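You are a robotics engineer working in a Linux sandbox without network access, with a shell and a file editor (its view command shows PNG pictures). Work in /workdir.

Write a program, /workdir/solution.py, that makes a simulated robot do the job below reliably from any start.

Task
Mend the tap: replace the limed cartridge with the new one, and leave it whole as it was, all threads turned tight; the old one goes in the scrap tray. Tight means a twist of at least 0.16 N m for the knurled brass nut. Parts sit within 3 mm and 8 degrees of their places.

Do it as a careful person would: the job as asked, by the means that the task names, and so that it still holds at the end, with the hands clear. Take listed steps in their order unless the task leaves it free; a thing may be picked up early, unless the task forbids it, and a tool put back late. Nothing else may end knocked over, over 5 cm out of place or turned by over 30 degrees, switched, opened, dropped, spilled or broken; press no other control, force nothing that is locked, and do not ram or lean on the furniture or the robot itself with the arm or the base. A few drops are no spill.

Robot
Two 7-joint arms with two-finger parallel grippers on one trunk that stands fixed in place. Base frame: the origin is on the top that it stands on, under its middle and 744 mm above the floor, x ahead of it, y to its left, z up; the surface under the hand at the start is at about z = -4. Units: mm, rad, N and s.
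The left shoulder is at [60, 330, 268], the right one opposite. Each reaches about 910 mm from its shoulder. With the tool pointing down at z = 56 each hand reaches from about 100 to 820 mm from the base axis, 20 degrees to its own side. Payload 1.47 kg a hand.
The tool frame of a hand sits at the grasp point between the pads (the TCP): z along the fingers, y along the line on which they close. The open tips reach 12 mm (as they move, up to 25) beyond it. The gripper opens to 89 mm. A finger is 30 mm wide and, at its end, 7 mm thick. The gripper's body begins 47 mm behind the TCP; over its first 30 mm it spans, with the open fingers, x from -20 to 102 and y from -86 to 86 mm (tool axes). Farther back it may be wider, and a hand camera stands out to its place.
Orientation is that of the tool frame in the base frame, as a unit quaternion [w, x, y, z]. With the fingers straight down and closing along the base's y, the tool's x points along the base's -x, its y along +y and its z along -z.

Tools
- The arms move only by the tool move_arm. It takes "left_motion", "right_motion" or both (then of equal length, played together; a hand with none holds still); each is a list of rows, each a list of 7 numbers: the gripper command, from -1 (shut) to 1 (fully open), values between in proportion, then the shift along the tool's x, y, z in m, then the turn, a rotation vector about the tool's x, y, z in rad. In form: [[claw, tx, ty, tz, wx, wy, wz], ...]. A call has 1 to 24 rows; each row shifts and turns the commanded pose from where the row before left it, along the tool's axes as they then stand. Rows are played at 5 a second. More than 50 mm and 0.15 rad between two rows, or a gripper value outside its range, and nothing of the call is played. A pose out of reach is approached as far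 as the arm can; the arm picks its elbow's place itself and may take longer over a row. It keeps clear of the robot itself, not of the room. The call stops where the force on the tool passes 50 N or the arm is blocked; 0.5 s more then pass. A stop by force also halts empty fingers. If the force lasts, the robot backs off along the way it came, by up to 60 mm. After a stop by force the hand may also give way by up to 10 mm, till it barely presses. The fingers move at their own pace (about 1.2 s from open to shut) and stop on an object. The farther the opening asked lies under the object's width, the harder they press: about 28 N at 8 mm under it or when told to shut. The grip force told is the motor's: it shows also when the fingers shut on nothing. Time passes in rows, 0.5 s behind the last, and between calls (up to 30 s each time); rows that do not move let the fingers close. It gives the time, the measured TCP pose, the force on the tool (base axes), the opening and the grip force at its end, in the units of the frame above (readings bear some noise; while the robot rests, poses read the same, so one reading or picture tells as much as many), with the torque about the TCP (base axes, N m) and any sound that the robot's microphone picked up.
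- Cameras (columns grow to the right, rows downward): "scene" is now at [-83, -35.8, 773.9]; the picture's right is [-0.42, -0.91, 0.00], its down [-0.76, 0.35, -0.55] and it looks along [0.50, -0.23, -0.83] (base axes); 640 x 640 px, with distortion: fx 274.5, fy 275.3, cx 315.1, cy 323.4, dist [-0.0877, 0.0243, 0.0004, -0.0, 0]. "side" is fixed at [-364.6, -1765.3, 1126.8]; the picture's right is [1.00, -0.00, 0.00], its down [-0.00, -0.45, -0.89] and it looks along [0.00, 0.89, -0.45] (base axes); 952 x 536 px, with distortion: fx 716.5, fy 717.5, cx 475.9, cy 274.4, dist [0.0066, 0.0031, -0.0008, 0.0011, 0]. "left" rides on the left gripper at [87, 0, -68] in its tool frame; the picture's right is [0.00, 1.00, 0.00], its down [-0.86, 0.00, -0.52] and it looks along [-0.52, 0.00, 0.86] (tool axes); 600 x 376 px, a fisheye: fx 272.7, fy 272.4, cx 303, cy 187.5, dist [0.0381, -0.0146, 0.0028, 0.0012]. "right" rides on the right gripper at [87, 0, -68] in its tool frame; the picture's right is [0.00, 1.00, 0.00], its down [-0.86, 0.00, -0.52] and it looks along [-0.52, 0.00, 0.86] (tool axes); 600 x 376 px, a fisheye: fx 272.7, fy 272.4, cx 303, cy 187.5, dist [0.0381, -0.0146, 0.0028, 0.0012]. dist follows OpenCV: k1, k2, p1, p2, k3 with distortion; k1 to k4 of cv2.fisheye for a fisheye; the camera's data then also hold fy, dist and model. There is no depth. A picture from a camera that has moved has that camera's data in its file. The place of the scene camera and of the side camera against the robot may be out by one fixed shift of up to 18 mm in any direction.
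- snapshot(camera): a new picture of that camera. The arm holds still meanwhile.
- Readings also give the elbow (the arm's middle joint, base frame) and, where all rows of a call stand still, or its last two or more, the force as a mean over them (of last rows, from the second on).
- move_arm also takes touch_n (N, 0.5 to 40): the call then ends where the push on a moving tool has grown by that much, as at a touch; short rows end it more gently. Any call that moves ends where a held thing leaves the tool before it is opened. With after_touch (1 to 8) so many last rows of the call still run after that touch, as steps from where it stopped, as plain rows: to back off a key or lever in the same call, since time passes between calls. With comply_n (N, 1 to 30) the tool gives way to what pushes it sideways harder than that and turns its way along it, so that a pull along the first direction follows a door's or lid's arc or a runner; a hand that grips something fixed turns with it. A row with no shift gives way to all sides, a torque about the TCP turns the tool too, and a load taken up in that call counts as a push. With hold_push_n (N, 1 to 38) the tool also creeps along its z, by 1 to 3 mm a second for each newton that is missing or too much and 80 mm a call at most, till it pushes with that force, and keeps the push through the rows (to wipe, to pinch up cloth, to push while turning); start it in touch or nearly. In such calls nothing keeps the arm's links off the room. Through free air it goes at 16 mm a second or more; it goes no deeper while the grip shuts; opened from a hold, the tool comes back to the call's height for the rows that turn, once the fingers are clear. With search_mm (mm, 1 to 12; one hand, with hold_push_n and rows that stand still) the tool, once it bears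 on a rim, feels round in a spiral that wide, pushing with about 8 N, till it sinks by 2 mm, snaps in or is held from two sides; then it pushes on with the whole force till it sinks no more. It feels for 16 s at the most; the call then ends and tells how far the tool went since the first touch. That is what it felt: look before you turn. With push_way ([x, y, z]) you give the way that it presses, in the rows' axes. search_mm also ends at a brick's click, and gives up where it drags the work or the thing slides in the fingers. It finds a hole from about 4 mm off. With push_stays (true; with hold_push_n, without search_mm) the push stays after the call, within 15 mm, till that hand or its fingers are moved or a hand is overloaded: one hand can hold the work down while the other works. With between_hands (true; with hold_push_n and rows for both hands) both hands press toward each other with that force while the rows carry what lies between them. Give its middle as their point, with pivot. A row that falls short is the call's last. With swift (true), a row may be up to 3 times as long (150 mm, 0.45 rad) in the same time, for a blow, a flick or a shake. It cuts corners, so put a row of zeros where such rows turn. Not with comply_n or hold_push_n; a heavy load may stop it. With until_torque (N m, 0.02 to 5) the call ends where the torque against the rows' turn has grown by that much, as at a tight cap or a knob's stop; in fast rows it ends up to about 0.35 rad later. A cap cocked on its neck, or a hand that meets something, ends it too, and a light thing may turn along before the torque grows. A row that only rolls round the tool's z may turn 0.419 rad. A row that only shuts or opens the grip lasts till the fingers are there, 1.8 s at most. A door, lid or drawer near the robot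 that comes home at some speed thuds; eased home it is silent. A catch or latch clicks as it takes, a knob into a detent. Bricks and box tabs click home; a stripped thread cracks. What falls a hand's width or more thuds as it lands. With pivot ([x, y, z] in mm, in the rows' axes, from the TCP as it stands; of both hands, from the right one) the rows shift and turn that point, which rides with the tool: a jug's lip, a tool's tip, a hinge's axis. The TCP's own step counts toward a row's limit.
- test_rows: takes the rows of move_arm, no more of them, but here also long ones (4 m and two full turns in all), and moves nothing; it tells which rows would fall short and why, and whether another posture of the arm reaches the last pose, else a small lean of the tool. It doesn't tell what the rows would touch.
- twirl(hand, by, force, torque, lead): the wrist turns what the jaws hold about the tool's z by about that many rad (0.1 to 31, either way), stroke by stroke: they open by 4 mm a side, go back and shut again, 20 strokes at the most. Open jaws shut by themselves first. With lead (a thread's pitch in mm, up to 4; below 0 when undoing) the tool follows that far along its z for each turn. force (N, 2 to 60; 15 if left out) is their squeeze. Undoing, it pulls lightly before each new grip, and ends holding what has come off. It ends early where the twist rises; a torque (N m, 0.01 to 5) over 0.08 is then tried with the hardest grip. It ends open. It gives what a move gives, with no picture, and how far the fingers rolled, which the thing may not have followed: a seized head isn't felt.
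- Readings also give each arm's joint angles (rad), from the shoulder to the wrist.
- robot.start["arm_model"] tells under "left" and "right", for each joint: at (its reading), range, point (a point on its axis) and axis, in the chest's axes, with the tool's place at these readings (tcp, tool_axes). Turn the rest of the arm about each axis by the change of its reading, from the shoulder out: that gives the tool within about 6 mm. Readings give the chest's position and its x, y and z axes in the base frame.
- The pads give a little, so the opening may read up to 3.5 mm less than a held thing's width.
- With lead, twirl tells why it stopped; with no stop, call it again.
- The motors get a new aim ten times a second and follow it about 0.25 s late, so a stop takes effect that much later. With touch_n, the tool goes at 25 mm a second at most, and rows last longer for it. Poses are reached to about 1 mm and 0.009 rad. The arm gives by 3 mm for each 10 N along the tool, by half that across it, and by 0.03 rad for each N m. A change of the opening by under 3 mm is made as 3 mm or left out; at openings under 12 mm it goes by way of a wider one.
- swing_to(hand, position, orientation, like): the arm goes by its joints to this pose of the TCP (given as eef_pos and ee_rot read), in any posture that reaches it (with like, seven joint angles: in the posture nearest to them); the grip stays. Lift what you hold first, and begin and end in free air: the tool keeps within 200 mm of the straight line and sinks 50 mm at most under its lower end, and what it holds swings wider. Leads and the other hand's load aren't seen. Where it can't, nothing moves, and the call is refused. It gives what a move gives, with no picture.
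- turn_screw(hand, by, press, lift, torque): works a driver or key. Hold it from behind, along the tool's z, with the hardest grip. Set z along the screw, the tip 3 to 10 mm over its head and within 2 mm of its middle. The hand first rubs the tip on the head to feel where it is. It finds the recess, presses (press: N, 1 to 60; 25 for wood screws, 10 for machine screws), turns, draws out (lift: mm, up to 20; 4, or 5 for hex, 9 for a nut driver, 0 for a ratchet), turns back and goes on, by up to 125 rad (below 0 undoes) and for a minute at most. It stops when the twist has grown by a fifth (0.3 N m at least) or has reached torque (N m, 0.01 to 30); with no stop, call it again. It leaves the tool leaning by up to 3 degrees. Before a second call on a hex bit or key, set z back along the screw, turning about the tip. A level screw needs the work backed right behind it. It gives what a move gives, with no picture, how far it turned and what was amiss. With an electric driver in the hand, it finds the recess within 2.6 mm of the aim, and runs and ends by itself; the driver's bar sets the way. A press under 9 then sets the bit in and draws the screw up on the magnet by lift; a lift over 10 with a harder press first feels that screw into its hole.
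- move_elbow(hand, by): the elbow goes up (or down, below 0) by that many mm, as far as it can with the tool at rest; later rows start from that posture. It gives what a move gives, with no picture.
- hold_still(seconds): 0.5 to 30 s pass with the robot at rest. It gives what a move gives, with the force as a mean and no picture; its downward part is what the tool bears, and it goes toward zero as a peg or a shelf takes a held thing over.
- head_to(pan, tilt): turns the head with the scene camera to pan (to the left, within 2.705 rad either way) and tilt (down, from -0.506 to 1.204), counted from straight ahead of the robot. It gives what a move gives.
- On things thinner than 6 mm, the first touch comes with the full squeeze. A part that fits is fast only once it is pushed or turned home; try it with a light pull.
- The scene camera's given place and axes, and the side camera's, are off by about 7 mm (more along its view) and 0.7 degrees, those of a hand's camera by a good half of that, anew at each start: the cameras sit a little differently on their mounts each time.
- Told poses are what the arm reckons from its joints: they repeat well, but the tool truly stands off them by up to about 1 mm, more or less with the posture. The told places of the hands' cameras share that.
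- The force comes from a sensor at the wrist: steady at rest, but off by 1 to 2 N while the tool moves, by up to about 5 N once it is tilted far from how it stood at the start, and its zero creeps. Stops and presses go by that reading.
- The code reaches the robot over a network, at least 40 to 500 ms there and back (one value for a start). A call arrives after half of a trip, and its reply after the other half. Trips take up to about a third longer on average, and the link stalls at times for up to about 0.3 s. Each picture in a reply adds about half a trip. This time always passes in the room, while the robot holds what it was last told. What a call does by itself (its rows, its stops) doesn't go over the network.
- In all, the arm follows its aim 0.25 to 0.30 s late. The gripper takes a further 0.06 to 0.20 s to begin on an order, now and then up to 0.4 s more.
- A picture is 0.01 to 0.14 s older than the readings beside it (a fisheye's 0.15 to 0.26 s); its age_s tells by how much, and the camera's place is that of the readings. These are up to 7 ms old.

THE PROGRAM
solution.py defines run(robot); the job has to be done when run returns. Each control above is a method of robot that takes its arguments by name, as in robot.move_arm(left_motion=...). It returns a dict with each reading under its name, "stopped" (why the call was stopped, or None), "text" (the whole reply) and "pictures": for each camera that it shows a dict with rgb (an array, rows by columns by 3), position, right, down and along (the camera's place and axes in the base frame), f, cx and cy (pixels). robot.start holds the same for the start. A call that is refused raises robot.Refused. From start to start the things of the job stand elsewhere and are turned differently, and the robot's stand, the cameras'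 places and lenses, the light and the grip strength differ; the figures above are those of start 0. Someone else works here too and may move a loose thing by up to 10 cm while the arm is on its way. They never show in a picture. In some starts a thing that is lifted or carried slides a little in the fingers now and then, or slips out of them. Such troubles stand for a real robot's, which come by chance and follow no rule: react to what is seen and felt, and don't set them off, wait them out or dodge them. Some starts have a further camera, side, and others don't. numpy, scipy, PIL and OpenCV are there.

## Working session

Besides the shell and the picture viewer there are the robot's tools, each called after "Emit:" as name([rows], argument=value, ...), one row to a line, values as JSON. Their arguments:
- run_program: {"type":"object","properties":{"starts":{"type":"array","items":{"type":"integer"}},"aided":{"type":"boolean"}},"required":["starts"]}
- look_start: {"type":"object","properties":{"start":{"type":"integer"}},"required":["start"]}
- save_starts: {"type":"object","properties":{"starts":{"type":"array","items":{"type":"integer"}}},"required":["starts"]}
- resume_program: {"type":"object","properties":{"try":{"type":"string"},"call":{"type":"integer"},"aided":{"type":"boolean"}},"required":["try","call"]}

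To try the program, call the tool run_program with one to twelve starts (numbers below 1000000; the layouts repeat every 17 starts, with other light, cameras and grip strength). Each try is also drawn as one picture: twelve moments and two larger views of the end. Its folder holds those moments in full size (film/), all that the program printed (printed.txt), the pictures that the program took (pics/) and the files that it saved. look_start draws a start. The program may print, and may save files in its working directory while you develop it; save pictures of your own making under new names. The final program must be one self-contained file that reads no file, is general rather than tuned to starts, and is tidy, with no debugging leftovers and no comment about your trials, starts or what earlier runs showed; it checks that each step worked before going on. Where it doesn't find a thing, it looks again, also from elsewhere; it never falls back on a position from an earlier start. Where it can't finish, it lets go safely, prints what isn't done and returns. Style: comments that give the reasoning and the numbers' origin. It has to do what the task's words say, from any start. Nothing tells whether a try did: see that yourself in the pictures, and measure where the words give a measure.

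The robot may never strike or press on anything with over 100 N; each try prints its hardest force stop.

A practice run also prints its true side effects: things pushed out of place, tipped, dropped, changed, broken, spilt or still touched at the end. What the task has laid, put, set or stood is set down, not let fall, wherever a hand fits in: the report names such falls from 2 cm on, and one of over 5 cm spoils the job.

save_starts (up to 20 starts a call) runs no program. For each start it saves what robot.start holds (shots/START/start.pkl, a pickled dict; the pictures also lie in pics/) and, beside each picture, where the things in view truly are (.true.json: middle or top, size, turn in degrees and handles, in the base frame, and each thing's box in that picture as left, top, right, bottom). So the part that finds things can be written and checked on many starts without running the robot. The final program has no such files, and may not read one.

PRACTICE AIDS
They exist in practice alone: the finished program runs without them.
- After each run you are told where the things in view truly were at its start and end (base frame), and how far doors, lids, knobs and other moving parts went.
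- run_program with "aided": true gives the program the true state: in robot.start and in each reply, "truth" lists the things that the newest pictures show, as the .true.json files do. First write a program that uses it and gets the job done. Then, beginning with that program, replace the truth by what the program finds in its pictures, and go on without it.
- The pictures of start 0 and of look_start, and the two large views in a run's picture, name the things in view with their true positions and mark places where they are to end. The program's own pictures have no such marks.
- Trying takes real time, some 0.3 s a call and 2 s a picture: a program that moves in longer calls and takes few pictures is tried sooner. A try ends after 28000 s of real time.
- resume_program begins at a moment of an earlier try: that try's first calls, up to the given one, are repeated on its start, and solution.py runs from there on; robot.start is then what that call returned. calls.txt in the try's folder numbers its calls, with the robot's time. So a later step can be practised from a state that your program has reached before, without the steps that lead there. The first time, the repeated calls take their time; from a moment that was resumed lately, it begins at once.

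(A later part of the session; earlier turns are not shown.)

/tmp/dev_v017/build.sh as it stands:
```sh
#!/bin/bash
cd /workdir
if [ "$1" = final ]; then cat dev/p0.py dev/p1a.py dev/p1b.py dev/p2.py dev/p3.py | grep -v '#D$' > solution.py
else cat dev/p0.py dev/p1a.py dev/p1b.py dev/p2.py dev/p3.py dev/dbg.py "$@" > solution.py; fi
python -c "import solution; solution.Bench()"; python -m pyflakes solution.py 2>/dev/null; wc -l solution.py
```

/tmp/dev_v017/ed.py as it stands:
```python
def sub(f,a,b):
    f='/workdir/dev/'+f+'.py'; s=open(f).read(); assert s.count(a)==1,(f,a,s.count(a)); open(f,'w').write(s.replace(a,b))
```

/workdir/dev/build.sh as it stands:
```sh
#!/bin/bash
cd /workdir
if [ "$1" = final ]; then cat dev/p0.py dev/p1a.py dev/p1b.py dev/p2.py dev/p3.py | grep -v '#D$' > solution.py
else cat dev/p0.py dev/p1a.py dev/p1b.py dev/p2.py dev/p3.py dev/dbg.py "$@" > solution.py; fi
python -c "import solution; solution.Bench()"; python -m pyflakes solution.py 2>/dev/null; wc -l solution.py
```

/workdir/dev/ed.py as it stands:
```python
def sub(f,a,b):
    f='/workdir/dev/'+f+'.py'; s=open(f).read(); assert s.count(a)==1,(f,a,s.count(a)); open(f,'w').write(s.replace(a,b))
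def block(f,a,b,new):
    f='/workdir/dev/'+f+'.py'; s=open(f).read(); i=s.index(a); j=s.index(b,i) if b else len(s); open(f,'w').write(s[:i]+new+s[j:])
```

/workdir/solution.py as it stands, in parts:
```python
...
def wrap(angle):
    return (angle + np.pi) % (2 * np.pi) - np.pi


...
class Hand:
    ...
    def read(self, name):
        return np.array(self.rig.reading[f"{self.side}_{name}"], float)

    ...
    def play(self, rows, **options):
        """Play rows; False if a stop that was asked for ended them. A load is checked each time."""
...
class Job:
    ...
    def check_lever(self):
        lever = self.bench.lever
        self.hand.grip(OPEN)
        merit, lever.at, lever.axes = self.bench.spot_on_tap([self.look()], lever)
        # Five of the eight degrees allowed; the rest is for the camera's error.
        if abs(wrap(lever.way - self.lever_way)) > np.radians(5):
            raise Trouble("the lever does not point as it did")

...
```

Emit:
run_program(starts=[200,201,202,203,204,205,206,207,208,209,210,211])

```text
start 200: the program ran to its end; ended at 640 s after 372 calls; force stops 0; side effects: none; picture: runs/038_start200/film.png
truly, at the start (base frame, mm): new cartridge middle [345.0, -184.0, 47.0], turned 82.0 degrees; chrome tap cover middle [257.0, -84.0, 100.0], turned -85.0 degrees; black tap lever middle [228.0, -87.0, 140.0], turned -85.0 degrees; scrap tray top [248.0, -228.0, 11.0], turned 21.0 degrees; tap leaflet middle [540.0, -80.0, 128.0], turned -88.0 degrees; scrap tray middle [248.0, -228.0, 20.0], turned 21.0 degrees; basin tap body middle [233.0, -86.0, 49.0], turned -85.0 degrees; tap work board middle [267.0, -84.0, 8.0], turned -85.0 degrees
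truly, at the end (base frame, mm): new cartridge middle [257.0, -84.0, 107.0], turned 39.0 degrees; chrome tap cover middle [257.0, -85.0, 100.0], turned -96.0 degrees; black tap lever middle [228.0, -89.0, 140.0], turned -81.0 degrees; limed cartridge middle [251.0, -225.0, 51.0], turned 137.0 degrees; scrap tray top [248.0, -228.0, 11.0], turned 21.0 degrees; scrap tray middle [248.0, -228.0, 20.0], turned 21.0 degrees; basin tap body middle [232.0, -87.0, 49.0], turned -86.0 degrees; tap work board middle [267.0, -84.0, 8.0], turned -85.0 degrees; tap leaflet middle [540.0, -80.0, 128.0], turned -88.0 degrees; steamer tank lid middle [287.0, 821.0, 210.0], turned to -0.0 degrees (shut 0.0, open 115.0); water jug middle [83.0, 724.0, 168.0], turned -65.0 degrees; facial steamer middle [306.0, 822.0, 224.0], turned -85.0 degrees
truly, parts that move: steamer tank lid turns from 0 (shut) to 115 (open) degrees: -0 at the start, -0 to -0 on the way, -0 at the end
The tap is mended and whole, and the limed cartridge is in the scrap tray.

start 201: the program ran to its end; ended at 672 s after 383 calls; force stops 0; side effects: none; picture: runs/038_start201/film.png
truly, at the start (base frame, mm): new cartridge middle [368.0, 18.0, 45.0], turned 176.0 degrees; chrome tap cover middle [377.0, 167.0, 98.0], turned -137.0 degrees; black tap lever middle [357.0, 189.0, 138.0], turned -137.0 degrees; scrap tray top [251.0, 66.0, 9.0], turned -10.0 degrees; basin tap body middle [361.0, 186.0, 47.0], turned -137.0 degrees; tap leaflet middle [553.0, -47.0, 126.0], turned -140.0 degrees; scrap tray middle [251.0, 66.0, 18.0], turned -10.0 degrees; tap work board middle [384.0, 160.0, 6.0], turned -137.0 degrees
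truly, at the end (base frame, mm): new cartridge middle [378.0, 167.0, 105.0], turned 129.0 degrees; chrome tap cover middle [378.0, 167.0, 98.0], turned -82.0 degrees; black tap lever middle [359.0, 190.0, 138.0], turned -140.0 degrees; limed cartridge middle [251.0, 64.0, 49.0], turned 81.0 degrees; scrap tray top [251.0, 66.0, 9.0], turned -10.0 degrees; scrap tray middle [251.0, 66.0, 18.0], turned -10.0 degrees; basin tap body middle [361.0, 186.0, 47.0], turned -137.0 degrees; tap work board middle [384.0, 160.0, 6.0], turned -137.0 degrees; tap leaflet middle [553.0, -47.0, 126.0], turned -140.0 degrees
The tap is mended and whole, and the limed cartridge is in the scrap tray.

start 202: the program ran to its end; ended at 721 s after 436 calls; force stops 0; side effects: none; picture: runs/038_start202/film.png
truly, at the start (base frame, mm): new cartridge middle [510.0, 227.0, 44.0], turned -102.0 degrees; chrome tap cover middle [415.0, 200.0, 97.0], turned -140.0 degrees; black tap lever middle [397.0, 222.0, 137.0], turned -140.0 degrees; scrap tray top [256.0, 133.0, 9.0], turned -140.0 degrees; tap leaflet middle [533.0, -46.0, 125.0], turned -143.0 degrees; scrap tray middle [256.0, 133.0, 17.0], turned -140.0 degrees; basin tap body middle [400.0, 219.0, 47.0], turned -140.0 degrees; tap work board middle [422.0, 192.0, 6.0], turned -140.0 degrees
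truly, at the end (base frame, mm): new cartridge middle [415.0, 200.0, 104.0], turned -132.0 degrees; chrome tap cover middle [415.0, 200.0, 97.0], turned -161.0 degrees; black tap lever middle [397.0, 223.0, 137.0], turned -141.0 degrees; limed cartridge middle [264.0, 126.0, 48.0], turned 52.0 degrees; scrap tray top [256.0, 133.0, 9.0], turned -140.0 degrees; scrap tray middle [256.0, 133.0, 17.0], turned -140.0 degrees; basin tap body middle [399.0, 219.0, 47.0], turned -141.0 degrees; tap work board middle [422.0, 192.0, 6.0], turned -140.0 degrees; tap leaflet middle [533.0, -46.0, 125.0], turned -143.0 degrees
Trying again: the lever does not point as it did.
The tap is mended and whole, and the limed cartridge is in the scrap tray.

start 203: the program ran to its end; ended at 618 s after 367 calls; force stops 0; side effects: none; picture: runs/038_start203/film.png
truly, at the start (base frame, mm): new cartridge middle [323.0, -279.0, 50.0], turned -176.0 degrees; chrome tap cover middle [247.0, -83.0, 103.0], turned -89.0 degrees; black tap lever middle [217.0, -83.0, 143.0], turned -89.0 degrees; scrap tray top [212.0, -233.0, 15.0], turned -55.0 degrees; tap leaflet middle [526.0, -190.0, 131.0], turned -89.0 degrees; red t-shirt middle [217.0, -704.0, 30.0], its own corners (two of the hem, then the upper outer ends) [[138.0, -710.0, 0.0], [210.0, -700.0, 0.0], [269.0, -801.0, 0.0], [161.0, -628.0, 0.0]], the middle of its top edge [301.0, -725.0, 3.0], 21% lying open; basin tap body middle [222.0, -83.0, 53.0], turned -89.0 degrees; tap work board middle [257.0, -82.0, 12.0], turned -89.0 degrees; scrap tray middle [212.0, -233.0, 23.0], turned -55.0 degrees
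truly, at the end (base frame, mm): new cartridge middle [247.0, -82.0, 110.0], turned -156.0 degrees; chrome tap cover middle [247.0, -83.0, 103.0], turned -147.0 degrees; black tap lever middle [217.0, -82.0, 143.0], turned -92.0 degrees; limed cartridge middle [202.0, -240.0, 54.0], turned 102.0 degrees; scrap tray top [212.0, -233.0, 15.0], turned -55.0 degrees; basin tap body middle [222.0, -83.0, 53.0], turned -89.0 degrees; scrap tray middle [212.0, -233.0, 23.0], turned -55.0 degrees; tap work board middle [257.0, -82.0, 12.0], turned -89.0 degrees; tap leaflet middle [526.0, -190.0, 131.0], turned -89.0 degrees; steamer tank lid middle [329.0, 819.0, 213.0], turned to -0.0 degrees (shut 0.0, open 115.0); water jug middle [120.0, 735.0, 171.0], turned -69.0 degrees; facial steamer plug middle [531.0, 773.0, 214.0], turned -89.0 degrees; facial steamer middle [348.0, 820.0, 228.0], turned -89.0 degrees
truly, parts that move: steamer tank lid turns from 0 (shut) to 115 (open) degrees: -0 at the start, -0 to -0 on the way, -0 at the end
The tap is mended and whole, and the limed cartridge is in the scrap tray.

start 204: the program ran to its end; ended at 700 s after 385 calls; force stops 0; side effects: none; picture: runs/038_start204/film.png
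truly, at the start (base frame, mm): new cartridge middle [382.0, -273.0, 48.0], turned 80.0 degrees; chrome tap cover middle [266.0, -102.0, 101.0], turned -76.0 degrees; black tap lever middle [237.0, -110.0, 141.0], turned -76.0 degrees; limed cartridge middle [266.0, -102.0, 108.0], turned -76.0 degrees; scrap tray top [258.0, -275.0, 13.0], turned -76.0 degrees; tap leaflet middle [528.0, -71.0, 129.0], turned -78.0 degrees; red t-shirt middle [378.0, -714.0, 29.0], its own corners (two of the hem, then the upper outer ends) [[302.0, -738.0, -2.0], [370.0, -712.0, -2.0], [449.0, -797.0, -2.0], [305.0, -653.0, -2.0]], the middle of its top edge [464.0, -715.0, 2.0], 21% lying open; basin tap body middle [241.0, -108.0, 51.0], turned -76.0 degrees; tap work board middle [275.0, -100.0, 10.0], turned -76.0 degrees; scrap tray middle [258.0, -275.0, 21.0], turned -76.0 degrees
truly, at the end (base frame, mm): new cartridge middle [265.0, -102.0, 108.0], turned 83.0 degrees; chrome tap cover middle [265.0, -102.0, 101.0], turned -29.0 degrees; black tap lever middle [237.0, -111.0, 141.0], turned -73.0 degrees; limed cartridge middle [258.0, -272.0, 52.0], turned 138.0 degrees; scrap tray top [258.0, -274.0, 13.0], turned -76.0 degrees; scrap tray middle [258.0, -274.0, 21.0], turned -76.0 degrees; basin tap body middle [241.0, -108.0, 51.0], turned -76.0 degrees; tap work board middle [275.0, -100.0, 10.0], turned -76.0 degrees; tap leaflet middle [528.0, -71.0, 129.0], turned -78.0 degrees; steamer tank lid middle [142.0, 795.0, 212.0], turned to -0.0 degrees (shut 0.0, open 115.0); facial steamer middle [160.0, 800.0, 226.0], turned -76.0 degrees
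truly, parts that move: steamer tank lid turns from 0 (shut) to 115 (open) degrees: -0 at the start, -0 to -0 on the way, -0 at the end
The tap is mended and whole, and the limed cartridge is in the scrap tray.

start 205: the program ran to its end; ended at 677 s after 392 calls; force stops 0; side effects: none; picture: runs/038_start205/film.png
truly, at the start (base frame, mm): new cartridge middle [391.0, -274.0, 48.0], turned -57.0 degrees; chrome tap cover middle [249.0, -154.0, 101.0], turned -80.0 degrees; black tap lever middle [220.0, -159.0, 141.0], turned -80.0 degrees; scrap tray top [283.0, -296.0, 12.0], turned -89.0 degrees; basin tap body middle [225.0, -158.0, 50.0], turned -80.0 degrees; scrap tray middle [283.0, -296.0, 21.0], turned -89.0 degrees; tap work board middle [259.0, -152.0, 9.0], turned -80.0 degrees; tap leaflet middle [542.0, -179.0, 129.0], turned -74.0 degrees
truly, at the end (base frame, mm): new cartridge middle [249.0, -154.0, 108.0], turned 36.0 degrees; chrome tap cover middle [249.0, -154.0, 101.0], turned -33.0 degrees; black tap lever middle [220.0, -158.0, 141.0], turned -81.0 degrees; limed cartridge middle [289.0, -295.0, 52.0], turned 104.0 degrees; scrap tray top [283.0, -296.0, 12.0], turned -89.0 degrees; scrap tray middle [283.0, -296.0, 21.0], turned -89.0 degrees; basin tap body middle [225.0, -158.0, 50.0], turned -80.0 degrees; tap work board middle [259.0, -152.0, 9.0], turned -80.0 degrees; tap leaflet middle [542.0, -179.0, 129.0], turned -74.0 degrees; facial steamer plug middle [392.0, 737.0, 211.0], turned -80.0 degrees; steamer tank lid middle [186.0, 749.0, 211.0], turned to -0.0 degrees (shut 0.0, open 115.0); facial steamer cord middle [331.0, 723.0, 116.0]; facial steamer middle [204.0, 753.0, 226.0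], turned -80.0 degrees; water jug middle [-8.0, 632.0, 169.0], turned -60.0 degrees
truly, parts that move: steamer tank lid turns from 0 (shut) to 115 (open) degrees: -0 at the start, -0 to -0 on the way, -0 at the end
The tap is mended and whole, and the limed cartridge is in the scrap tray.

start 206: the program ran to its end; ended at 898 s after 446 calls; force stops 0; side effects: none; picture: runs/038_start206/film.png
truly, at the start (base frame, mm): new cartridge middle [388.0, -277.0, 48.0], turned -34.0 degrees; chrome tap cover middle [281.0, -133.0, 101.0], turned -78.0 degrees; black tap lever middle [252.0, -139.0, 142.0], turned -78.0 degrees; limed cartridge middle [281.0, -133.0, 108.0], turned -78.0 degrees; scrap tray top [265.0, -304.0, 13.0], turned -78.0 degrees; tap leaflet middle [525.0, 27.0, 130.0], turned -78.0 degrees; basin tap body middle [256.0, -138.0, 51.0], turned -78.0 degrees; tap work board middle [290.0, -131.0, 10.0], turned -78.0 degrees; red t-shirt middle [366.0, -749.0, 29.0], its own corners (two of the hem, then the upper outer ends) [[290.0, -770.0, -1.0], [359.0, -746.0, -1.0], [435.0, -835.0, -2.0], [297.0, -685.0, -2.0]], the middle of its top edge [453.0, -754.0, 2.0], 21% lying open; scrap tray middle [265.0, -304.0, 22.0], turned -78.0 degrees
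truly, at the end (base frame, mm): new cartridge middle [281.0, -132.0, 109.0], turned -30.0 degrees; chrome tap cover middle [281.0, -132.0, 101.0], turned -32.0 degrees; black tap lever middle [252.0, -138.0, 142.0], turned -79.0 degrees; limed cartridge middle [264.0, -304.0, 52.0], turned 135.0 degrees; scrap tray top [266.0, -304.0, 13.0], turned -78.0 degrees; scrap tray middle [266.0, -304.0, 22.0], turned -78.0 degrees; basin tap body middle [256.0, -137.0, 51.0], turned -78.0 degrees; tap work board middle [291.0, -130.0, 10.0], turned -78.0 degrees; facial steamer plug middle [403.0, 761.0, 212.0], turned -78.0 degrees; steamer tank lid middle [196.0, 769.0, 212.0], turned to -0.0 degrees (shut 0.0, open 115.0); facial steamer middle [214.0, 773.0, 226.0], turned -78.0 degrees; facial steamer cord middle [343.0, 746.0, 117.0]; water jug middle [6.0, 648.0, 170.0], turned -58.0 degrees; tap leaflet middle [525.0, 27.0, 130.0], turned -78.0 degrees
truly, parts that move: steamer tank lid turns from 0 (shut) to 115 (open) degrees: -0 at the start, -0 to -0 on the way, -0 at the end
Trying again: the lever does not point as it did.
The tap is mended and whole, and the limed cartridge is in the scrap tray.

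start 207: the program ran to its end; ended at 738 s after 399 calls; force stops 0; side effects: none; picture: runs/038_start207/film.png
truly, at the start (base frame, mm): new cartridge middle [410.0, 58.0, 50.0], turned 126.0 degrees; chrome tap cover middle [403.0, 175.0, 103.0], turned -145.0 degrees; black tap lever middle [386.0, 199.0, 143.0], turned -145.0 degrees; scrap tray top [239.0, 122.0, 15.0], turned -145.0 degrees; tap leaflet middle [603.0, -21.0, 131.0], turned -142.0 degrees; basin tap body middle [389.0, 195.0, 53.0], turned -145.0 degrees; tap work board middle [409.0, 167.0, 12.0], turned -145.0 degrees; scrap tray middle [239.0, 122.0, 23.0], turned -145.0 degrees
truly, at the end (base frame, mm): new cartridge middle [404.0, 175.0, 110.0], turned 73.0 degrees; chrome tap cover middle [403.0, 175.0, 103.0], turned -99.0 degrees; black tap lever middle [386.0, 199.0, 143.0], turned -144.0 degrees; limed cartridge middle [245.0, 116.0, 54.0], turned 76.0 degrees; scrap tray top [240.0, 122.0, 15.0], turned -145.0 degrees; scrap tray middle [240.0, 122.0, 23.0], turned -145.0 degrees; basin tap body middle [389.0, 195.0, 53.0], turned -145.0 degrees; tap work board middle [409.0, 167.0, 12.0], turned -145.0 degrees; tap leaflet middle [603.0, -21.0, 131.0], turned -142.0 degrees
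The tap is mended and whole, and the limed cartridge is in the scrap tray.

start 208: the program ran to its end; ended at 774 s after 411 calls; force stops 0; side effects: none; picture: runs/038_start208/film.png
truly, at the start (base frame, mm): new cartridge middle [384.0, 1.0, 46.0], turned -158.0 degrees; chrome tap cover middle [296.0, -18.0, 99.0], turned -80.0 degrees; black tap lever middle [267.0, -23.0, 139.0], turned -80.0 degrees; scrap tray top [288.0, -159.0, 10.0], turned 2.0 degrees; scrap tray middle [288.0, -159.0, 19.0], turned 2.0 degrees; basin tap body middle [271.0, -22.0, 48.0], turned -80.0 degrees; tap leaflet middle [574.0, 65.0, 127.0], turned -82.0 degrees; tap work board middle [306.0, -16.0, 7.0], turned -80.0 degrees
truly, at the end (base frame, mm): new cartridge middle [296.0, -18.0, 106.0], turned 165.0 degrees; chrome tap cover middle [296.0, -18.0, 99.0], turned -14.0 degrees; black tap lever middle [266.0, -22.0, 139.0], turned -82.0 degrees; limed cartridge middle [294.0, -152.0, 50.0], turned 149.0 degrees; scrap tray top [288.0, -159.0, 10.0], turned 2.0 degrees; scrap tray middle [288.0, -159.0, 19.0], turned 2.0 degrees; basin tap body middle [271.0, -22.0, 48.0], turned -80.0 degrees; tap work board middle [306.0, -16.0, 7.0], turned -80.0 degrees; tap leaflet middle [574.0, 65.0, 127.0], turned -82.0 degrees
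Trying again: the cover is not where it was.
The tap is mended and whole, and the limed cartridge is in the scrap tray.

start 209: the program ran to its end; ended at 747 s after 382 calls; force stops 0; side effects: none; picture: runs/038_start209/film.png
truly, at the start (base frame, mm): new cartridge middle [402.0, -18.0, 48.0], turned -74.0 degrees; chrome tap cover middle [249.0, -1.0, 101.0], turned -58.0 degrees; black tap lever middle [224.0, -16.0, 141.0], turned -58.0 degrees; scrap tray top [294.0, -167.0, 13.0], turned -58.0 degrees; tap leaflet middle [515.0, 124.0, 130.0], turned -61.0 degrees; scrap tray middle [294.0, -167.0, 21.0], turned -58.0 degrees; basin tap body middle [228.0, -14.0, 51.0], turned -58.0 degrees; tap work board middle [258.0, 5.0, 10.0], turned -58.0 degrees
truly, at the end (base frame, mm): new cartridge middle [249.0, -1.0, 108.0], turned -122.0 degrees; chrome tap cover middle [249.0, -1.0, 101.0], turned -90.0 degrees; black tap lever middle [224.0, -15.0, 141.0], turned -60.0 degrees; limed cartridge middle [302.0, -163.0, 52.0], turned 162.0 degrees; scrap tray top [294.0, -167.0, 13.0], turned -58.0 degrees; scrap tray middle [294.0, -167.0, 21.0], turned -58.0 degrees; basin tap body middle [228.0, -14.0, 51.0], turned -58.0 degrees; tap work board middle [258.0, 5.0, 10.0], turned -58.0 degrees; tap leaflet middle [515.0, 124.0, 130.0], turned -61.0 degrees
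The tap is mended and whole, and the limed cartridge is in the scrap tray.

start 210: the program ran to its end; ended at 687 s after 385 calls; force stops 0; side effects: none; picture: runs/038_start210/film.png
truly, at the start (base frame, mm): new cartridge middle [418.0, 70.0, 48.0], turned -25.0 degrees; chrome tap cover middle [367.0, 163.0, 101.0], turned -149.0 degrees; black tap lever middle [352.0, 188.0, 141.0], turned -149.0 degrees; scrap tray top [198.0, 79.0, 13.0], turned -177.0 degrees; tap leaflet middle [538.0, -74.0, 129.0], turned -144.0 degrees; basin tap body middle [354.0, 184.0, 51.0], turned -149.0 degrees; tap work board middle [372.0, 154.0, 10.0], turned -149.0 degrees; scrap tray middle [198.0, 79.0, 21.0], turned -177.0 degrees
truly, at the end (base frame, mm): new cartridge middle [367.0, 163.0, 108.0], turned -78.0 degrees; chrome tap cover middle [367.0, 163.0, 101.0], turned -103.0 degrees; black tap lever middle [352.0, 188.0, 141.0], turned -149.0 degrees; limed cartridge middle [204.0, 72.0, 52.0], turned 65.0 degrees; scrap tray top [198.0, 79.0, 13.0], turned -177.0 degrees; scrap tray middle [198.0, 79.0, 21.0], turned -177.0 degrees; basin tap body middle [354.0, 184.0, 51.0], turned -149.0 degrees; tap work board middle [372.0, 154.0, 10.0], turned -149.0 degrees; tap leaflet middle [538.0, -74.0, 129.0], turned -144.0 degrees
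The tap is mended and whole, and the limed cartridge is in the scrap tray.

start 211: the program ran to its end; ended at 657 s after 406 calls; force stops 0; side effects: none; picture: runs/038_start211/film.png
truly, at the start (base frame, mm): new cartridge middle [627.0, 165.0, 51.0], turned 12.0 degrees; chrome tap cover middle [532.0, 24.0, 104.0], turned 3.0 degrees; black tap lever middle [534.0, -5.0, 144.0], turned 3.0 degrees; scrap tray top [699.0, -18.0, 16.0], turned 3.0 degrees; tap leaflet middle [594.0, 323.0, 133.0], turned 5.0 degrees; basin tap body middle [533.0, -1.0, 54.0], turned 3.0 degrees; tap work board middle [532.0, 34.0, 13.0], turned 3.0 degrees
truly, at the end (base frame, mm): new cartridge middle [532.0, 24.0, 111.0], turned 0.0 degrees; chrome tap cover middle [532.0, 24.0, 104.0], turned 61.0 degrees; black tap lever middle [532.0, -5.0, 144.0], turned -1.0 degrees; limed cartridge middle [698.0, -17.0, 55.0], turned -108.0 degrees; scrap tray top [699.0, -18.0, 16.0], turned 3.0 degrees; basin tap body middle [533.0, 0.0, 54.0], turned 3.0 degrees; scrap tray middle [699.0, -18.0, 25.0], turned 3.0 degrees; tap work board middle [532.0, 34.0, 13.0], turned 3.0 degrees; tap leaflet middle [594.0, 323.0, 133.0], turned 5.0 degrees
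The tap is mended and whole, and the limed cartridge is in the scrap tray.
```

```bash
cd /workdir && for d in runs/037_* runs/031_start{0,1,2,3}* ; do [ -f $d/printed.txt ] || continue; echo "== $d"; grep -E "lever" $d/printed.txt | head -1 | sed -E 's/ F \[.*w [0-9.]+//' | cut -c1-140; grep -E "lever|AIMED" $d/printed.txt | tail -8 | sed -E 's/ F \[.*w [0-9.]+//' | cut -c1-150; done | head -90
```

```text
== runs/037_start109
take t 60.1 l [532.8, 24.4, 152.5] yaw 93  | lever [534.0, -5.0, 138.0] y3.0 t0 in [29.4, 0.0, 14.5] []
still lever pic 26 merit 0.74 [390.0, 81.4, 8.8] tilt 13 err [0.2, 1.1, 0.4] truetilt 13 dyaw -0.2
still lever pic 27 merit 0.65 [389.5, 80.2, 8.8] tilt 13 err [-0.4, -0.1, 0.4] truetilt 13 dyaw -0.6
take t 673.2 l [390.0, 74.2, 34.8] yaw 97  | lever [394.0, 49.0, 14.0] y10.0 t13 in [29.5, -0.6, 14.5] []
over t 678.8 l [533.0, 25.2, 216.2] yaw 93  | lever [535.0, -5.0, 203.0] y5.0 t0 in [30.2, -0.6, 13.4] []
TOUCH lever gap 0.7 off [0. 0. 0.] t 690.4 l [533.2, 24.7, 152.7] yaw 92  | lever [535.0, -5.0, 139.0] y5.0 t0 in [29.7, -0.5, 13.7] []
HOME lever 0.2 t 704.2 l [534.4, 25.1, 174.4] yaw 92  | lever [536.0, -5.0, 138.0] y6.0 t1 in [29.9, 0.1, 36.6] ['heard: snap']
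AIM lever pic 28 merit 0.58 [532.0, 24.9, 124.2] tilt 0 err [0.0, 0.5, -1.3] truetilt 0 dyaw -0.2
AIMED 3.357770516592746
== runs/037_start29
take t 56.1 l [374.1, 194.2, 159.2] yaw 126  | lever [357.0, 218.0, 144.0] y-143.0 t0 in [-29.3, -0.3, 15.2] []
still lever pic 28 merit 0.65 [512.2, 244.2, 15.5] tilt 13 err [0.2, 0.2, -0.0] truetilt 13 dyaw -0.3
still lever pic 29 merit 0.66 [512.5, 244.1, 15.5] tilt 13 err [0.3, -0.1, -0.0] truetilt 13 dyaw 0.3
take t 801.2 l [508.6, 248.6, 42.0] yaw 125  | lever [494.0, 270.0, 21.0] y-145.0 t13 in [-29.9, -0.6, 14.7] []
over t 806.2 l [373.8, 194.0, 226.8] yaw 127  | lever [357.0, 218.0, 211.0] y-144.0 t0 in [-29.3, -0.8, 15.9] []
TOUCH lever gap 1.6 off [0. 0. 0.] t 817.2 l [374.3, 194.3, 160.2] yaw 126  | lever [357.0, 218.0, 145.0] y-144.0 t0 in [-29.3, -0.1, 15.4] []
HOME lever 0.1 t 828.2 l [374.3, 195.4, 180.9] yaw 126  | lever [357.0, 218.0, 144.0] y-143.0 t0 in [-28.4, 0.5, 36.9] ['heard: snap']
AIM lever pic 30 merit 0.80 [375.6, 192.5, 133.0] tilt 0 err [2.0, -1.8, 1.5] truetilt 0 dyaw -0.2
AIMED 0.37753992590988944
== runs/037_start5001
take t 52.5 l [402.8, 176.7, 154.3] yaw 125  | lever [386.0, 199.0, 139.0] y-145.0 t0 in [-28.0, 1.0, 15.2] []
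still lever pic 21 merit 0.66 [541.3, 221.7, 10.4] tilt 13 err [-1.3, 2.6, 0.8] truetilt 13 dyaw -0.1
still lever pic 22 merit 0.65 [542.3, 220.4, 10.4] tilt 13 err [-0.3, 1.2, 0.8] truetilt 13 dyaw 0.0
take t 630.1 l [538.9, 225.4, 36.7] yaw 122  | lever [526.0, 247.0, 15.0] y-150.0 t13 in [-29.4, -0.7, 15.4] []
over t 635.3 l [403.3, 176.8, 219.6] yaw 125  | lever [387.0, 201.0, 204.0] y-148.0 t1 in [-29.3, -0.3, 15.4] []
TOUCH lever gap 1.4 off [0. 0. 0.] t 647.0 l [404.0, 175.9, 154.9] yaw 125  | lever [388.0, 200.0, 140.0] y-148.0 t1 in [-28.9, -0.6, 15.0] []
HOME lever -0.5 t 659.7 l [403.7, 176.3, 175.2] yaw 125  | lever [388.0, 200.0, 139.0] y-148.0 t0 in [-28.4, -0.3, 36.2] ['heard: snap']
AIM lever pic 23 merit 0.74 [404.8, 173.9, 128.8] tilt 0 err [0.9, -1.3, 2.3] truetilt 0 dyaw 0.5
AIMED -2.3471132070642526
== runs/037_start5002
take t 57.1 l [463.3, 68.3, 159.0] yaw 100  | lever [468.0, 40.0, 144.0] y10.0 t0 in [28.7, 0.1, 14.9] []
still lever pic 27 merit 0.72 [314.7, 106.0, 15.3] tilt 13 err [0.9, -0.4, -0.0] truetilt 13 dyaw 0.0
still lever pic 28 merit 0.63 [314.0, 105.8, 15.3] tilt 13 err [0.0, -0.7, -0.0] truetilt 13 dyaw -0.3
take t 778.8 l [315.1, 100.5, 41.7] yaw 105  | lever [322.0, 76.0, 21.0] y16.0 t13 in [29.3, -0.4, 14.8] []
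over t 784.8 l [463.0, 68.8, 221.6] yaw 100  | lever [469.0, 40.0, 207.0] y11.0 t1 in [29.4, -0.9, 14.6] []
TOUCH lever gap 1.2 off [0. 0. 0.] t 795.2 l [462.9, 69.0, 159.7] yaw 99  | lever [469.0, 40.0, 145.0] y11.0 t1 in [29.6, -1.3, 14.7] []
HOME lever -0.1 t 810.7 l [463.5, 68.7, 180.6] yaw 99  | lever [469.0, 40.0, 144.0] y10.0 t0 in [29.1, -0.4, 36.7] ['heard: snap']
AIM lever pic 29 merit 0.56 [463.6, 67.9, 131.3] tilt 0 err [-0.6, -1.2, -0.2] truetilt 0 dyaw -0.5
AIMED -0.059022782482680315
== runs/037_start5005
take t 53.2 l [532.5, 24.6, 156.6] yaw 92  | lever [534.0, -5.0, 143.0] y3.0 t0 in [29.6, -0.5, 13.7] []
still lever pic 21 merit 0.70 [391.5, 81.3, 13.9] tilt 13 err [1.1, -1.3, 0.4] truetilt 13 dyaw 0.4
still lever pic 22 merit 0.64 [392.1, 82.1, 13.9] tilt 13 err [1.1, -0.4, 0.4] truetilt 13 dyaw -0.8
take t 588.0 l [391.7, 76.2, 40.5] yaw 86  | lever [390.0, 50.0, 19.0] y-4.0 t13 in [30.3, -0.3, 15.3] []
over t 593.1 l [532.7, 25.0, 222.7] yaw 92  | lever [534.0, -5.0, 208.0] y2.0 t1 in [30.0, -0.1, 14.7] []
TOUCH lever gap 1.4 off [0. 0. 0.] t 604.0 l [533.3, 25.0, 158.4] yaw 92  | lever [534.0, -5.0, 144.0] y2.0 t1 in [30.0, 0.4, 14.4] []
HOME lever -0.2 t 616.5 l [532.7, 24.4, 179.0] yaw 92  | lever [534.0, -5.0, 142.0] y2.0 t0 in [29.5, -0.0, 37.0] ['heard: snap']
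AIM lever pic 23 merit 0.60 [533.8, 24.1, 129.8] tilt 0 err [0.3, -0.4, -0.7] truetilt 0 dyaw -1.0
AIMED -1.3212003780976551
== runs/037_start5022
take t 55.9 l [532.6, 24.8, 152.0] yaw 93  | lever [534.0, -5.0, 136.0] y3.0 t0 in [29.8, 0.1, 16.1] []
still lever pic 26 merit 0.72 [372.1, 36.0, 8.2] tilt 13 err [1.6, -0.6, 0.7] truetilt 13 dyaw -0.2
still lever pic 27 merit 0.60 [372.8, 36.7, 8.2] tilt 13 err [2.2, 0.1, 0.7] truetilt 13 dyaw -0.3
take t 600.5 l [374.7, 42.0, 34.9] yaw -111  | lever [382.0, 66.0, 13.0] y161.0 t13 in [29.2, -2.0, 15.8] []
over t 608.6 l [532.9, 25.1, 211.9] yaw 93  | lever [535.0, -4.0, 196.0] y6.0 t1 in [29.2, -0.8, 15.9] []
TOUCH lever gap 2.0 off [0. 0. 0.] t 619.4 l [532.9, 24.5, 153.3] yaw 93  | lever [535.0, -5.0, 137.0] y6.0 t1 in [29.6, -0.7, 16.3] []
HOME lever -0.2 t 632.1 l [533.0, 24.7, 173.3] yaw 93  | lever [536.0, -5.0, 136.0] y6.0 t1 in [29.6, -1.3, 37.4] ['heard: snap']
AIM lever pic 28 merit 0.58 [530.9, 25.0, 123.0] tilt 0 err [-0.9, 0.7, -0.5] truetilt 0 dyaw 0.3
AIMED 3.54296497984554
== runs/031_start35
take t 53.3 r [249.6, -153.9, 159.1] yaw -170  | lever [220.0, -159.0, 144.0] y-80.0 t0 in [-30.0, -0.4, 15.2] []
still lever pic 67 merit 0.57 [184.6, 8.5, 15.7] tilt 13 err [-0.7, 1.3, 0.1] truetilt 13 dyaw 0.7
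still lever pic 68 merit 0.57 [184.6, 8.2, 15.7] tilt 13 err [-0.7, 1.1, 0.1] truetilt 13 dyaw 1.1
take t 970.5 r [190.5, 6.3, 42.0] yaw -13  | lever [216.0, 0.0, 21.0] y75.0 t13 in [-30.3, -0.6, 14.6] []
over t 979.5 r [249.2, -154.7, 210.0] yaw -169  | lever [220.0, -159.0, 196.0] y-81.0 t0 in [-29.5, -1.2, 14.0] []
TOUCH lever gap 0.7 off [0. 0. 0.] t 988.0 r [249.0, -154.2, 159.5] yaw -169  | lever [221.0, -159.0, 145.0] y-81.0 t0 in [-28.4, -0.5, 14.5] []
HOME lever -0.9 t 999.9 r [248.9, -153.5, 180.1] yaw -169  | lever [221.0, -159.0, 144.0] y-80.0 t0 in [-28.4, 0.4, 36.1] ['heard: snap']
AIM lever pic 69 merit 0.66 [252.8, -154.0, 134.0] tilt 0 err [2.8, -0.2, 2.5] truetilt 0 dyaw 0.2
AIMED -0.4425012597574421
== runs/031_start36
take t 56.2 r [280.6, -132.8, 157.8] yaw -168  | lever [252.0, -139.0, 143.0] y-78.0 t0 in [-29.2, 0.1, 14.9] []
still lever pic 54 merit 0.71 [292.6, 15.7, 14.8] tilt 13 err [-0.6, -1.1, 0.5] truetilt 13 dyaw -0.9
still lever pic 55 merit 0.67 [293.7, 16.3, 14.8] tilt 13 err [0.6, -1.1, 0.5] truetilt 13 dyaw 0.2
take t 907.6 r [288.2, 15.2, 41.6] yaw -163  | lever [263.0, 8.0, 20.0] y-73.0 t13 in [-30.3, -0.9, 15.3] []
over t 912.5 r [280.5, -133.2, 210.4] yaw -168  | lever [251.0, -139.0, 195.0] y-79.0 t1 in [-30.1, -0.7, 15.4] []
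TOUCH lever gap 1.5 off [0. 0. 0.] t 921.4 r [281.3, -133.0, 159.5] yaw -167  | lever [252.0, -139.0, 144.0] y-78.0 t1 in [-29.8, -0.6, 15.7] []
HOME lever -0.6 t 934.6 r [280.2, -133.2, 179.6] yaw -167  | lever [252.0, -138.0, 143.0] y-78.0 t0 in [-28.4, -1.3, 36.8] ['heard: snap']
AIM lever pic 56 merit 0.63 [282.1, -133.2, 129.9] tilt 0 err [1.2, -0.2, -0.6] truetilt 0 dyaw -0.3
AIMED -0.5956618801257952
== runs/031_start38
take t 48.2 r [296.4, -17.7, 155.5] yaw -169  | lever [267.0, -23.0, 140.0] y-80.0 t0 in [-29.8, -0.3, 15.7] []
still lever pic 50 merit 0.66 [302.4, 116.6, 12.1] tilt 13 err [1.0, -0.1, 0.5] truetilt 13 dyaw -0.2
take t 958.0 r [296.7, 115.9, 38.5] yaw -173  | lever [270.0, 113.0, 17.0] y-84.0 t13 in [-31.0, -0.3, 14.8] []
over t 963.1 r [295.6, -17.8, 219.7] yaw -169  | lever [265.0, -23.0, 205.0] y-80.0 t0 in [-31.0, -0.8, 14.8] []
TOUCH lever gap 16.3 off [0. 0. 0.] t 970.2 r [296.1, -18.0, 171.5] yaw -169  | lever [265.0, -24.0, 157.0] y-80.0 t1 in [-31.7, -0.2, 14.4] []
TOUCH lever gap 1.0 off [0. 0. 0.] t 976.6 r [297.2, -17.4, 156.2] yaw -169  | lever [266.0, -23.0, 141.0] y-80.0 t1 in [-31.8, -0.6, 15.0] []
HOME lever -0.3 t 991.6 r [296.2, -17.1, 177.1] yaw -169  | lever [267.0, -23.0, 140.0] y-80.0 t0 in [-29.9, 0.2, 37.0] ['heard: snap']
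AIM lever pic 51 merit 0.64 [299.0, -17.5, 127.8] tilt 0 err [2.9, 0.1, 0.3] truetilt 0 dyaw 0.5
AIMED -0.45965357512573285
```

View /workdir/runs/038_start200/film.png

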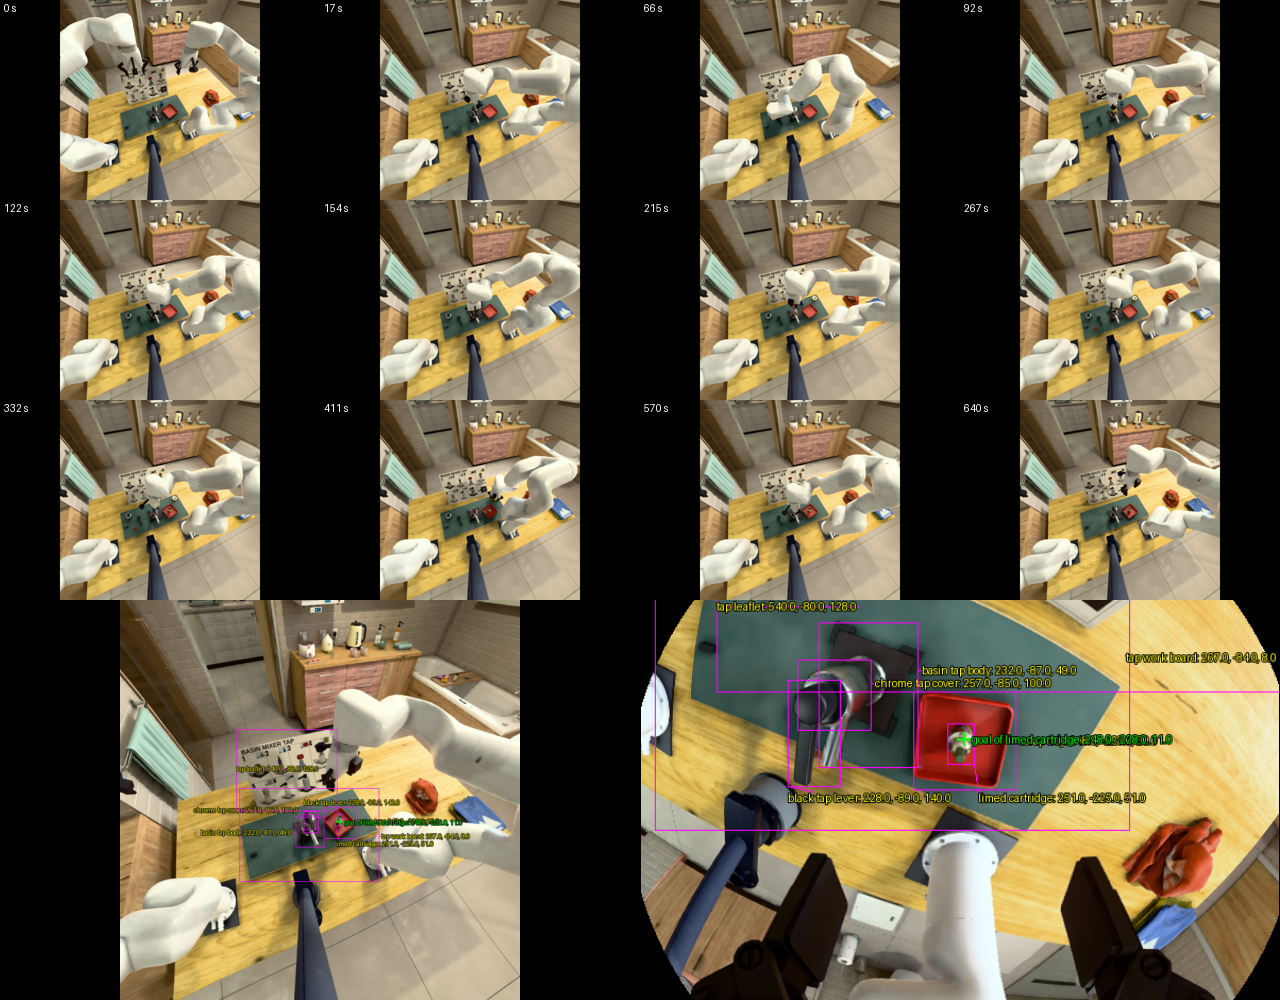

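```bash
cd /workdir && grep -E "cover" runs/037_start109/printed.txt | sed -E 's/ F \[.*w [0-9.]+//' | cut -c1-130; grep -E "ring" runs/037_start5002/printed.txt | sed -E 's/ F \[.*w [0-9.]+//' | cut -c1-130; ls runs/038_start200/pics | grep png | tr '\n' ' '; cat dev/mp.py | head -30
```

```text
take t 90.0 l [532.8, 24.7, 107.3] yaw 79  | cover [532.0, 24.0, 98.0] y3.0 t0 in [0.9, 0.6, 9.3] []
take t 97.8 l [533.2, 24.9, 108.4] yaw 169  | cover [532.0, 24.0, 98.0] y3.0 t0 in [-1.0, 1.2, 10.4] []
POP t 99.6 l [532.7, 24.8, 116.6] yaw 169  | cover [532.0, 24.0, 106.0] y3.0 t0 in [-0.5, 1.0, 10.6] | body [533.0, 0.0, 47.0] y3.
off t 102.0 l [533.4, 24.7, 204.7] yaw 169  | cover [532.0, 24.0, 194.0] y3.0 t0 in [-1.3, 1.0, 10.7] | body [533.0, 0.0, 47.0] y3
down t 116.5 l [291.0, 74.6, 38.3] yaw -149  | cover [290.0, 74.0, 28.0] y45.0 t0 in [-1.2, 0.0, 10.3] []
still cover pic 19 merit 0.17 [293.2, 65.6, 5.6] tilt 0 err [-25.9, -20.4, 0.6] truetilt 0
Trying again: the cover is not where it was.
RETRY t 565.4 l [291.1, 73.9, 190.9] yaw 42  | cover [319.0, 86.0, 27.0] y48.0 t0 in [-28.0, -9.0, 164.1] []
SIGHT cover pic 23 merit 0.69 [318.9, 87.0, 5.4] tilt 0 err [-0.1, 1.0, 0.4] truetilt 0
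still cover pic 24 merit 0.68 [318.3, 86.2, 5.4] tilt 0 err [-0.7, 0.2, 0.4] truetilt 0
still cover pic 25 merit 0.58 [318.8, 85.9, 5.4] tilt 0 err [-0.2, -0.1, 0.4] truetilt 0
take t 601.8 l [318.8, 85.7, 37.6] yaw 126  | cover [318.0, 85.0, 28.0] y48.0 t0 in [0.1, 1.1, 9.6] []
take t 609.4 l [318.5, 86.2, 37.0] yaw -145  | cover [318.0, 85.0, 28.0] y49.0 t0 in [-1.0, 0.7, 9.0] []
over t 616.2 l [532.7, 24.9, 219.6] yaw -134  | cover [532.0, 24.0, 210.0] y59.0 t0 in [-1.1, 0.1, 9.6] []
TOUCH cover gap 1.3 off [0. 0. 0.] t 633.5 l [533.0, 25.2, 108.3] yaw -134  | cover [532.0, 24.0, 99.0] y59.0 t1 in [-1.6, 0.1, 9.
HOME cover 0.1 t 646.5 l [534.7, 24.4, 144.3] yaw -134  | cover [532.0, 24.0, 98.0] y59.0 t0 in [-2.2, -1.8, 46.3] ['heard: snap']
take t 264.1 l [462.3, 68.5, 132.0] yaw -127  | ring [463.0, 69.0, 111.0] y10.0 t0 in [0.8, 0.3, 21.0] []
off t 266.9 l [462.0, 68.8, 204.2] yaw -127  | ring [463.0, 69.0, 184.0] y10.0 t0 in [0.7, 0.7, 20.2] | body [467.0, 45.0, 54.0] y
down t 281.5 l [607.7, 175.1, 38.1] yaw 96  | ring [608.0, 174.0, 17.0] y-127.0 t0 in [1.1, -0.1, 21.1] []
still ring pic 15 merit 0.85 [608.8, 173.0, 11.9] tilt 0 err [0.8, -2.0, 0.4] truetilt 0
still ring pic 16 merit 0.08 [612.9, 160.3, 11.9] tilt 0 err [57.9, 0.3, 0.4] truetilt 0
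Trying again: the ring is not where it was.
RETRY t 438.2 l [608.6, 173.7, 70.9] yaw 131  | ring [555.0, 160.0, 17.0] y-130.0 t0 in [-24.8, 49.6, 53.8] []
SIGHT ring pic 20 merit 0.78 [555.5, 159.7, 11.9] tilt 0 err [0.5, -0.3, 0.4] truetilt 0
still ring pic 21 merit 0.85 [556.4, 158.9, 11.9] tilt 0 err [1.4, -1.1, 0.4] truetilt 0
still ring pic 22 merit 0.66 [555.2, 159.4, 11.9] tilt 0 err [0.2, -0.6, 0.4] truetilt 0
take t 482.8 l [555.0, 160.1, 38.4] yaw 150  | ring [555.0, 160.0, 17.0] y-130.0 t0 in [0.1, 0.1, 21.4] []
take t 490.8 l [555.0, 159.6, 37.1] yaw -120  | ring [555.0, 160.0, 17.0] y-131.0 t0 in [0.4, -0.1, 20.1] []
over t 503.0 l [463.4, 68.6, 216.9] yaw -134  | ring [464.0, 69.0, 197.0] y-145.0 t0 in [0.7, 0.2, 19.9] []
TOUCH ring gap -1.0 off [0. 0. 0.] t 516.5 l [462.0, 68.7, 130.8] yaw -134  | ring [462.0, 69.0, 111.0] y-145.0 t0 in [0.2, -0.2, 
HOME ring -0.3 t 529.4 l [463.6, 68.1, 141.6] yaw -134  | ring [463.0, 69.0, 111.0] y-145.0 t0 in [0.2, -1.1, 30.6] []
000_left.png 000_right.png 000_scene.png 000_side.png 001_scene.png 005_right.png 007_right.png 010_right.png 012_right.png 015_right.png 036_right.png 061_right.png 131_right.png 150_right.png 186_right.png 198_right.png 201_right.png 203_right.png 248_right.png 251_right.png 280_right.png 282_right.png 342_right.png 344_right.png 384_right.png 386_right.png 416_right.png 418_right.png import sys,cv2,numpy as np,pickle
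# montage of pkl pictures: mp.py out cols scale [crop=..] files
out,cols,sc=sys.argv[1],int(sys.argv[2]),float(sys.argv[3]); fs=sys.argv[4:]; crop=None
if '=' in fs[0]: crop=list(map(int,fs[0][5:].split(','))); fs=fs[1:]
ims=[]
for f in fs:
    i=pickle.load(open(f,'rb'))['pic']['rgb'][:,:,::-1]
    if crop: i=i[crop[1]:crop[3],crop[0]:crop[2]]
    i=cv2.resize(np.ascontiguousarray(i[::-1,::-1]),None,fx=sc,fy=sc,interpolation=cv2.INTER_CUBIC if sc>1 else cv2.INTER_AREA)
    cv2.putText(i,f.split('start')[1][:-4][:22],(2,11),0,0.4,(0,255,255),1); ims.append(i)
while len(ims)%cols: ims.append(ims[0]*0)
cv2.imwrite(out,np.vstack([np.hstack(ims[r:r+cols]) for r in range(0,len(ims),cols)]))
```

```bash
cd /workdir && python - <<'E'
import cv2,numpy as np
fs=['203','251','282','344','386','416']
ims=[cv2.resize(cv2.imread(f'runs/038_start200/pics/{f}_right.png')[30:290,170:430],None,fx=1.7,fy=1.7,interpolation=cv2.INTER_CUBIC) for f in fs]
cv2.imwrite('/tmp/parts.png',np.vstack([np.hstack(ims[:3]),np.hstack(ims[3:])]))
E
```

```text
(no output)
```

View /tmp/parts.png

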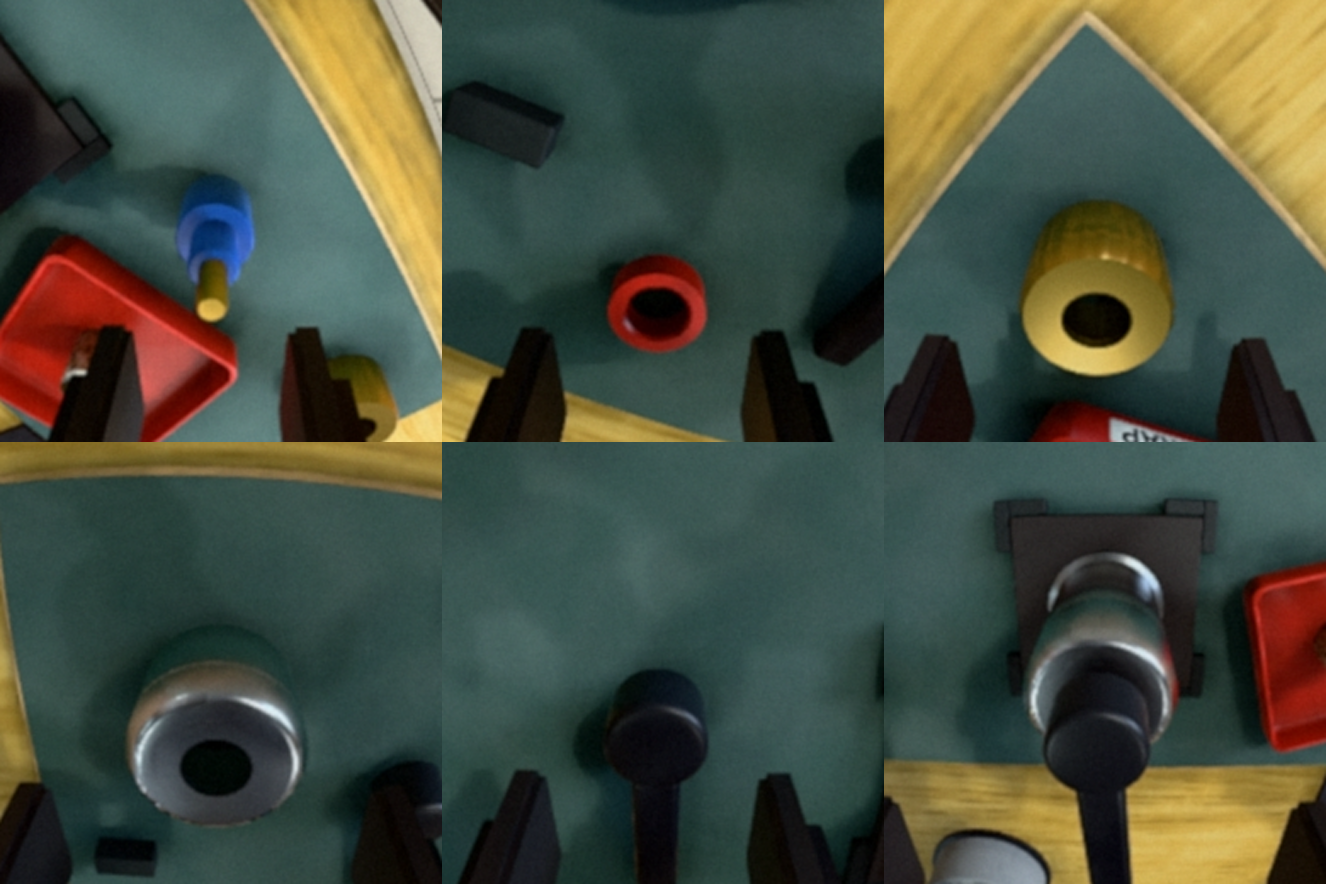

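```bash
cd /workdir && python - <<'E'
exec(open('dev/ed.py').read())
sub('p3',"""        # Five of the eight degrees allowed; the rest is for the camera's error.
        if abs(wrap(lever.way - self.lever_way)) > np.radians(5):""","""        # Half of the eight degrees allowed; the rest is for the camera's error and the tap's play.
        if abs(wrap(lever.way - self.lever_way)) > np.radians(4):""")
E
dev/build.sh final && awk 'length>109' solution.py | head; cp solution.py dev/final_b.py; md5sum solution.py
```

```text
1585 solution.py
9ddf229331ff1fa9813e757231433dd4  solution.py
```

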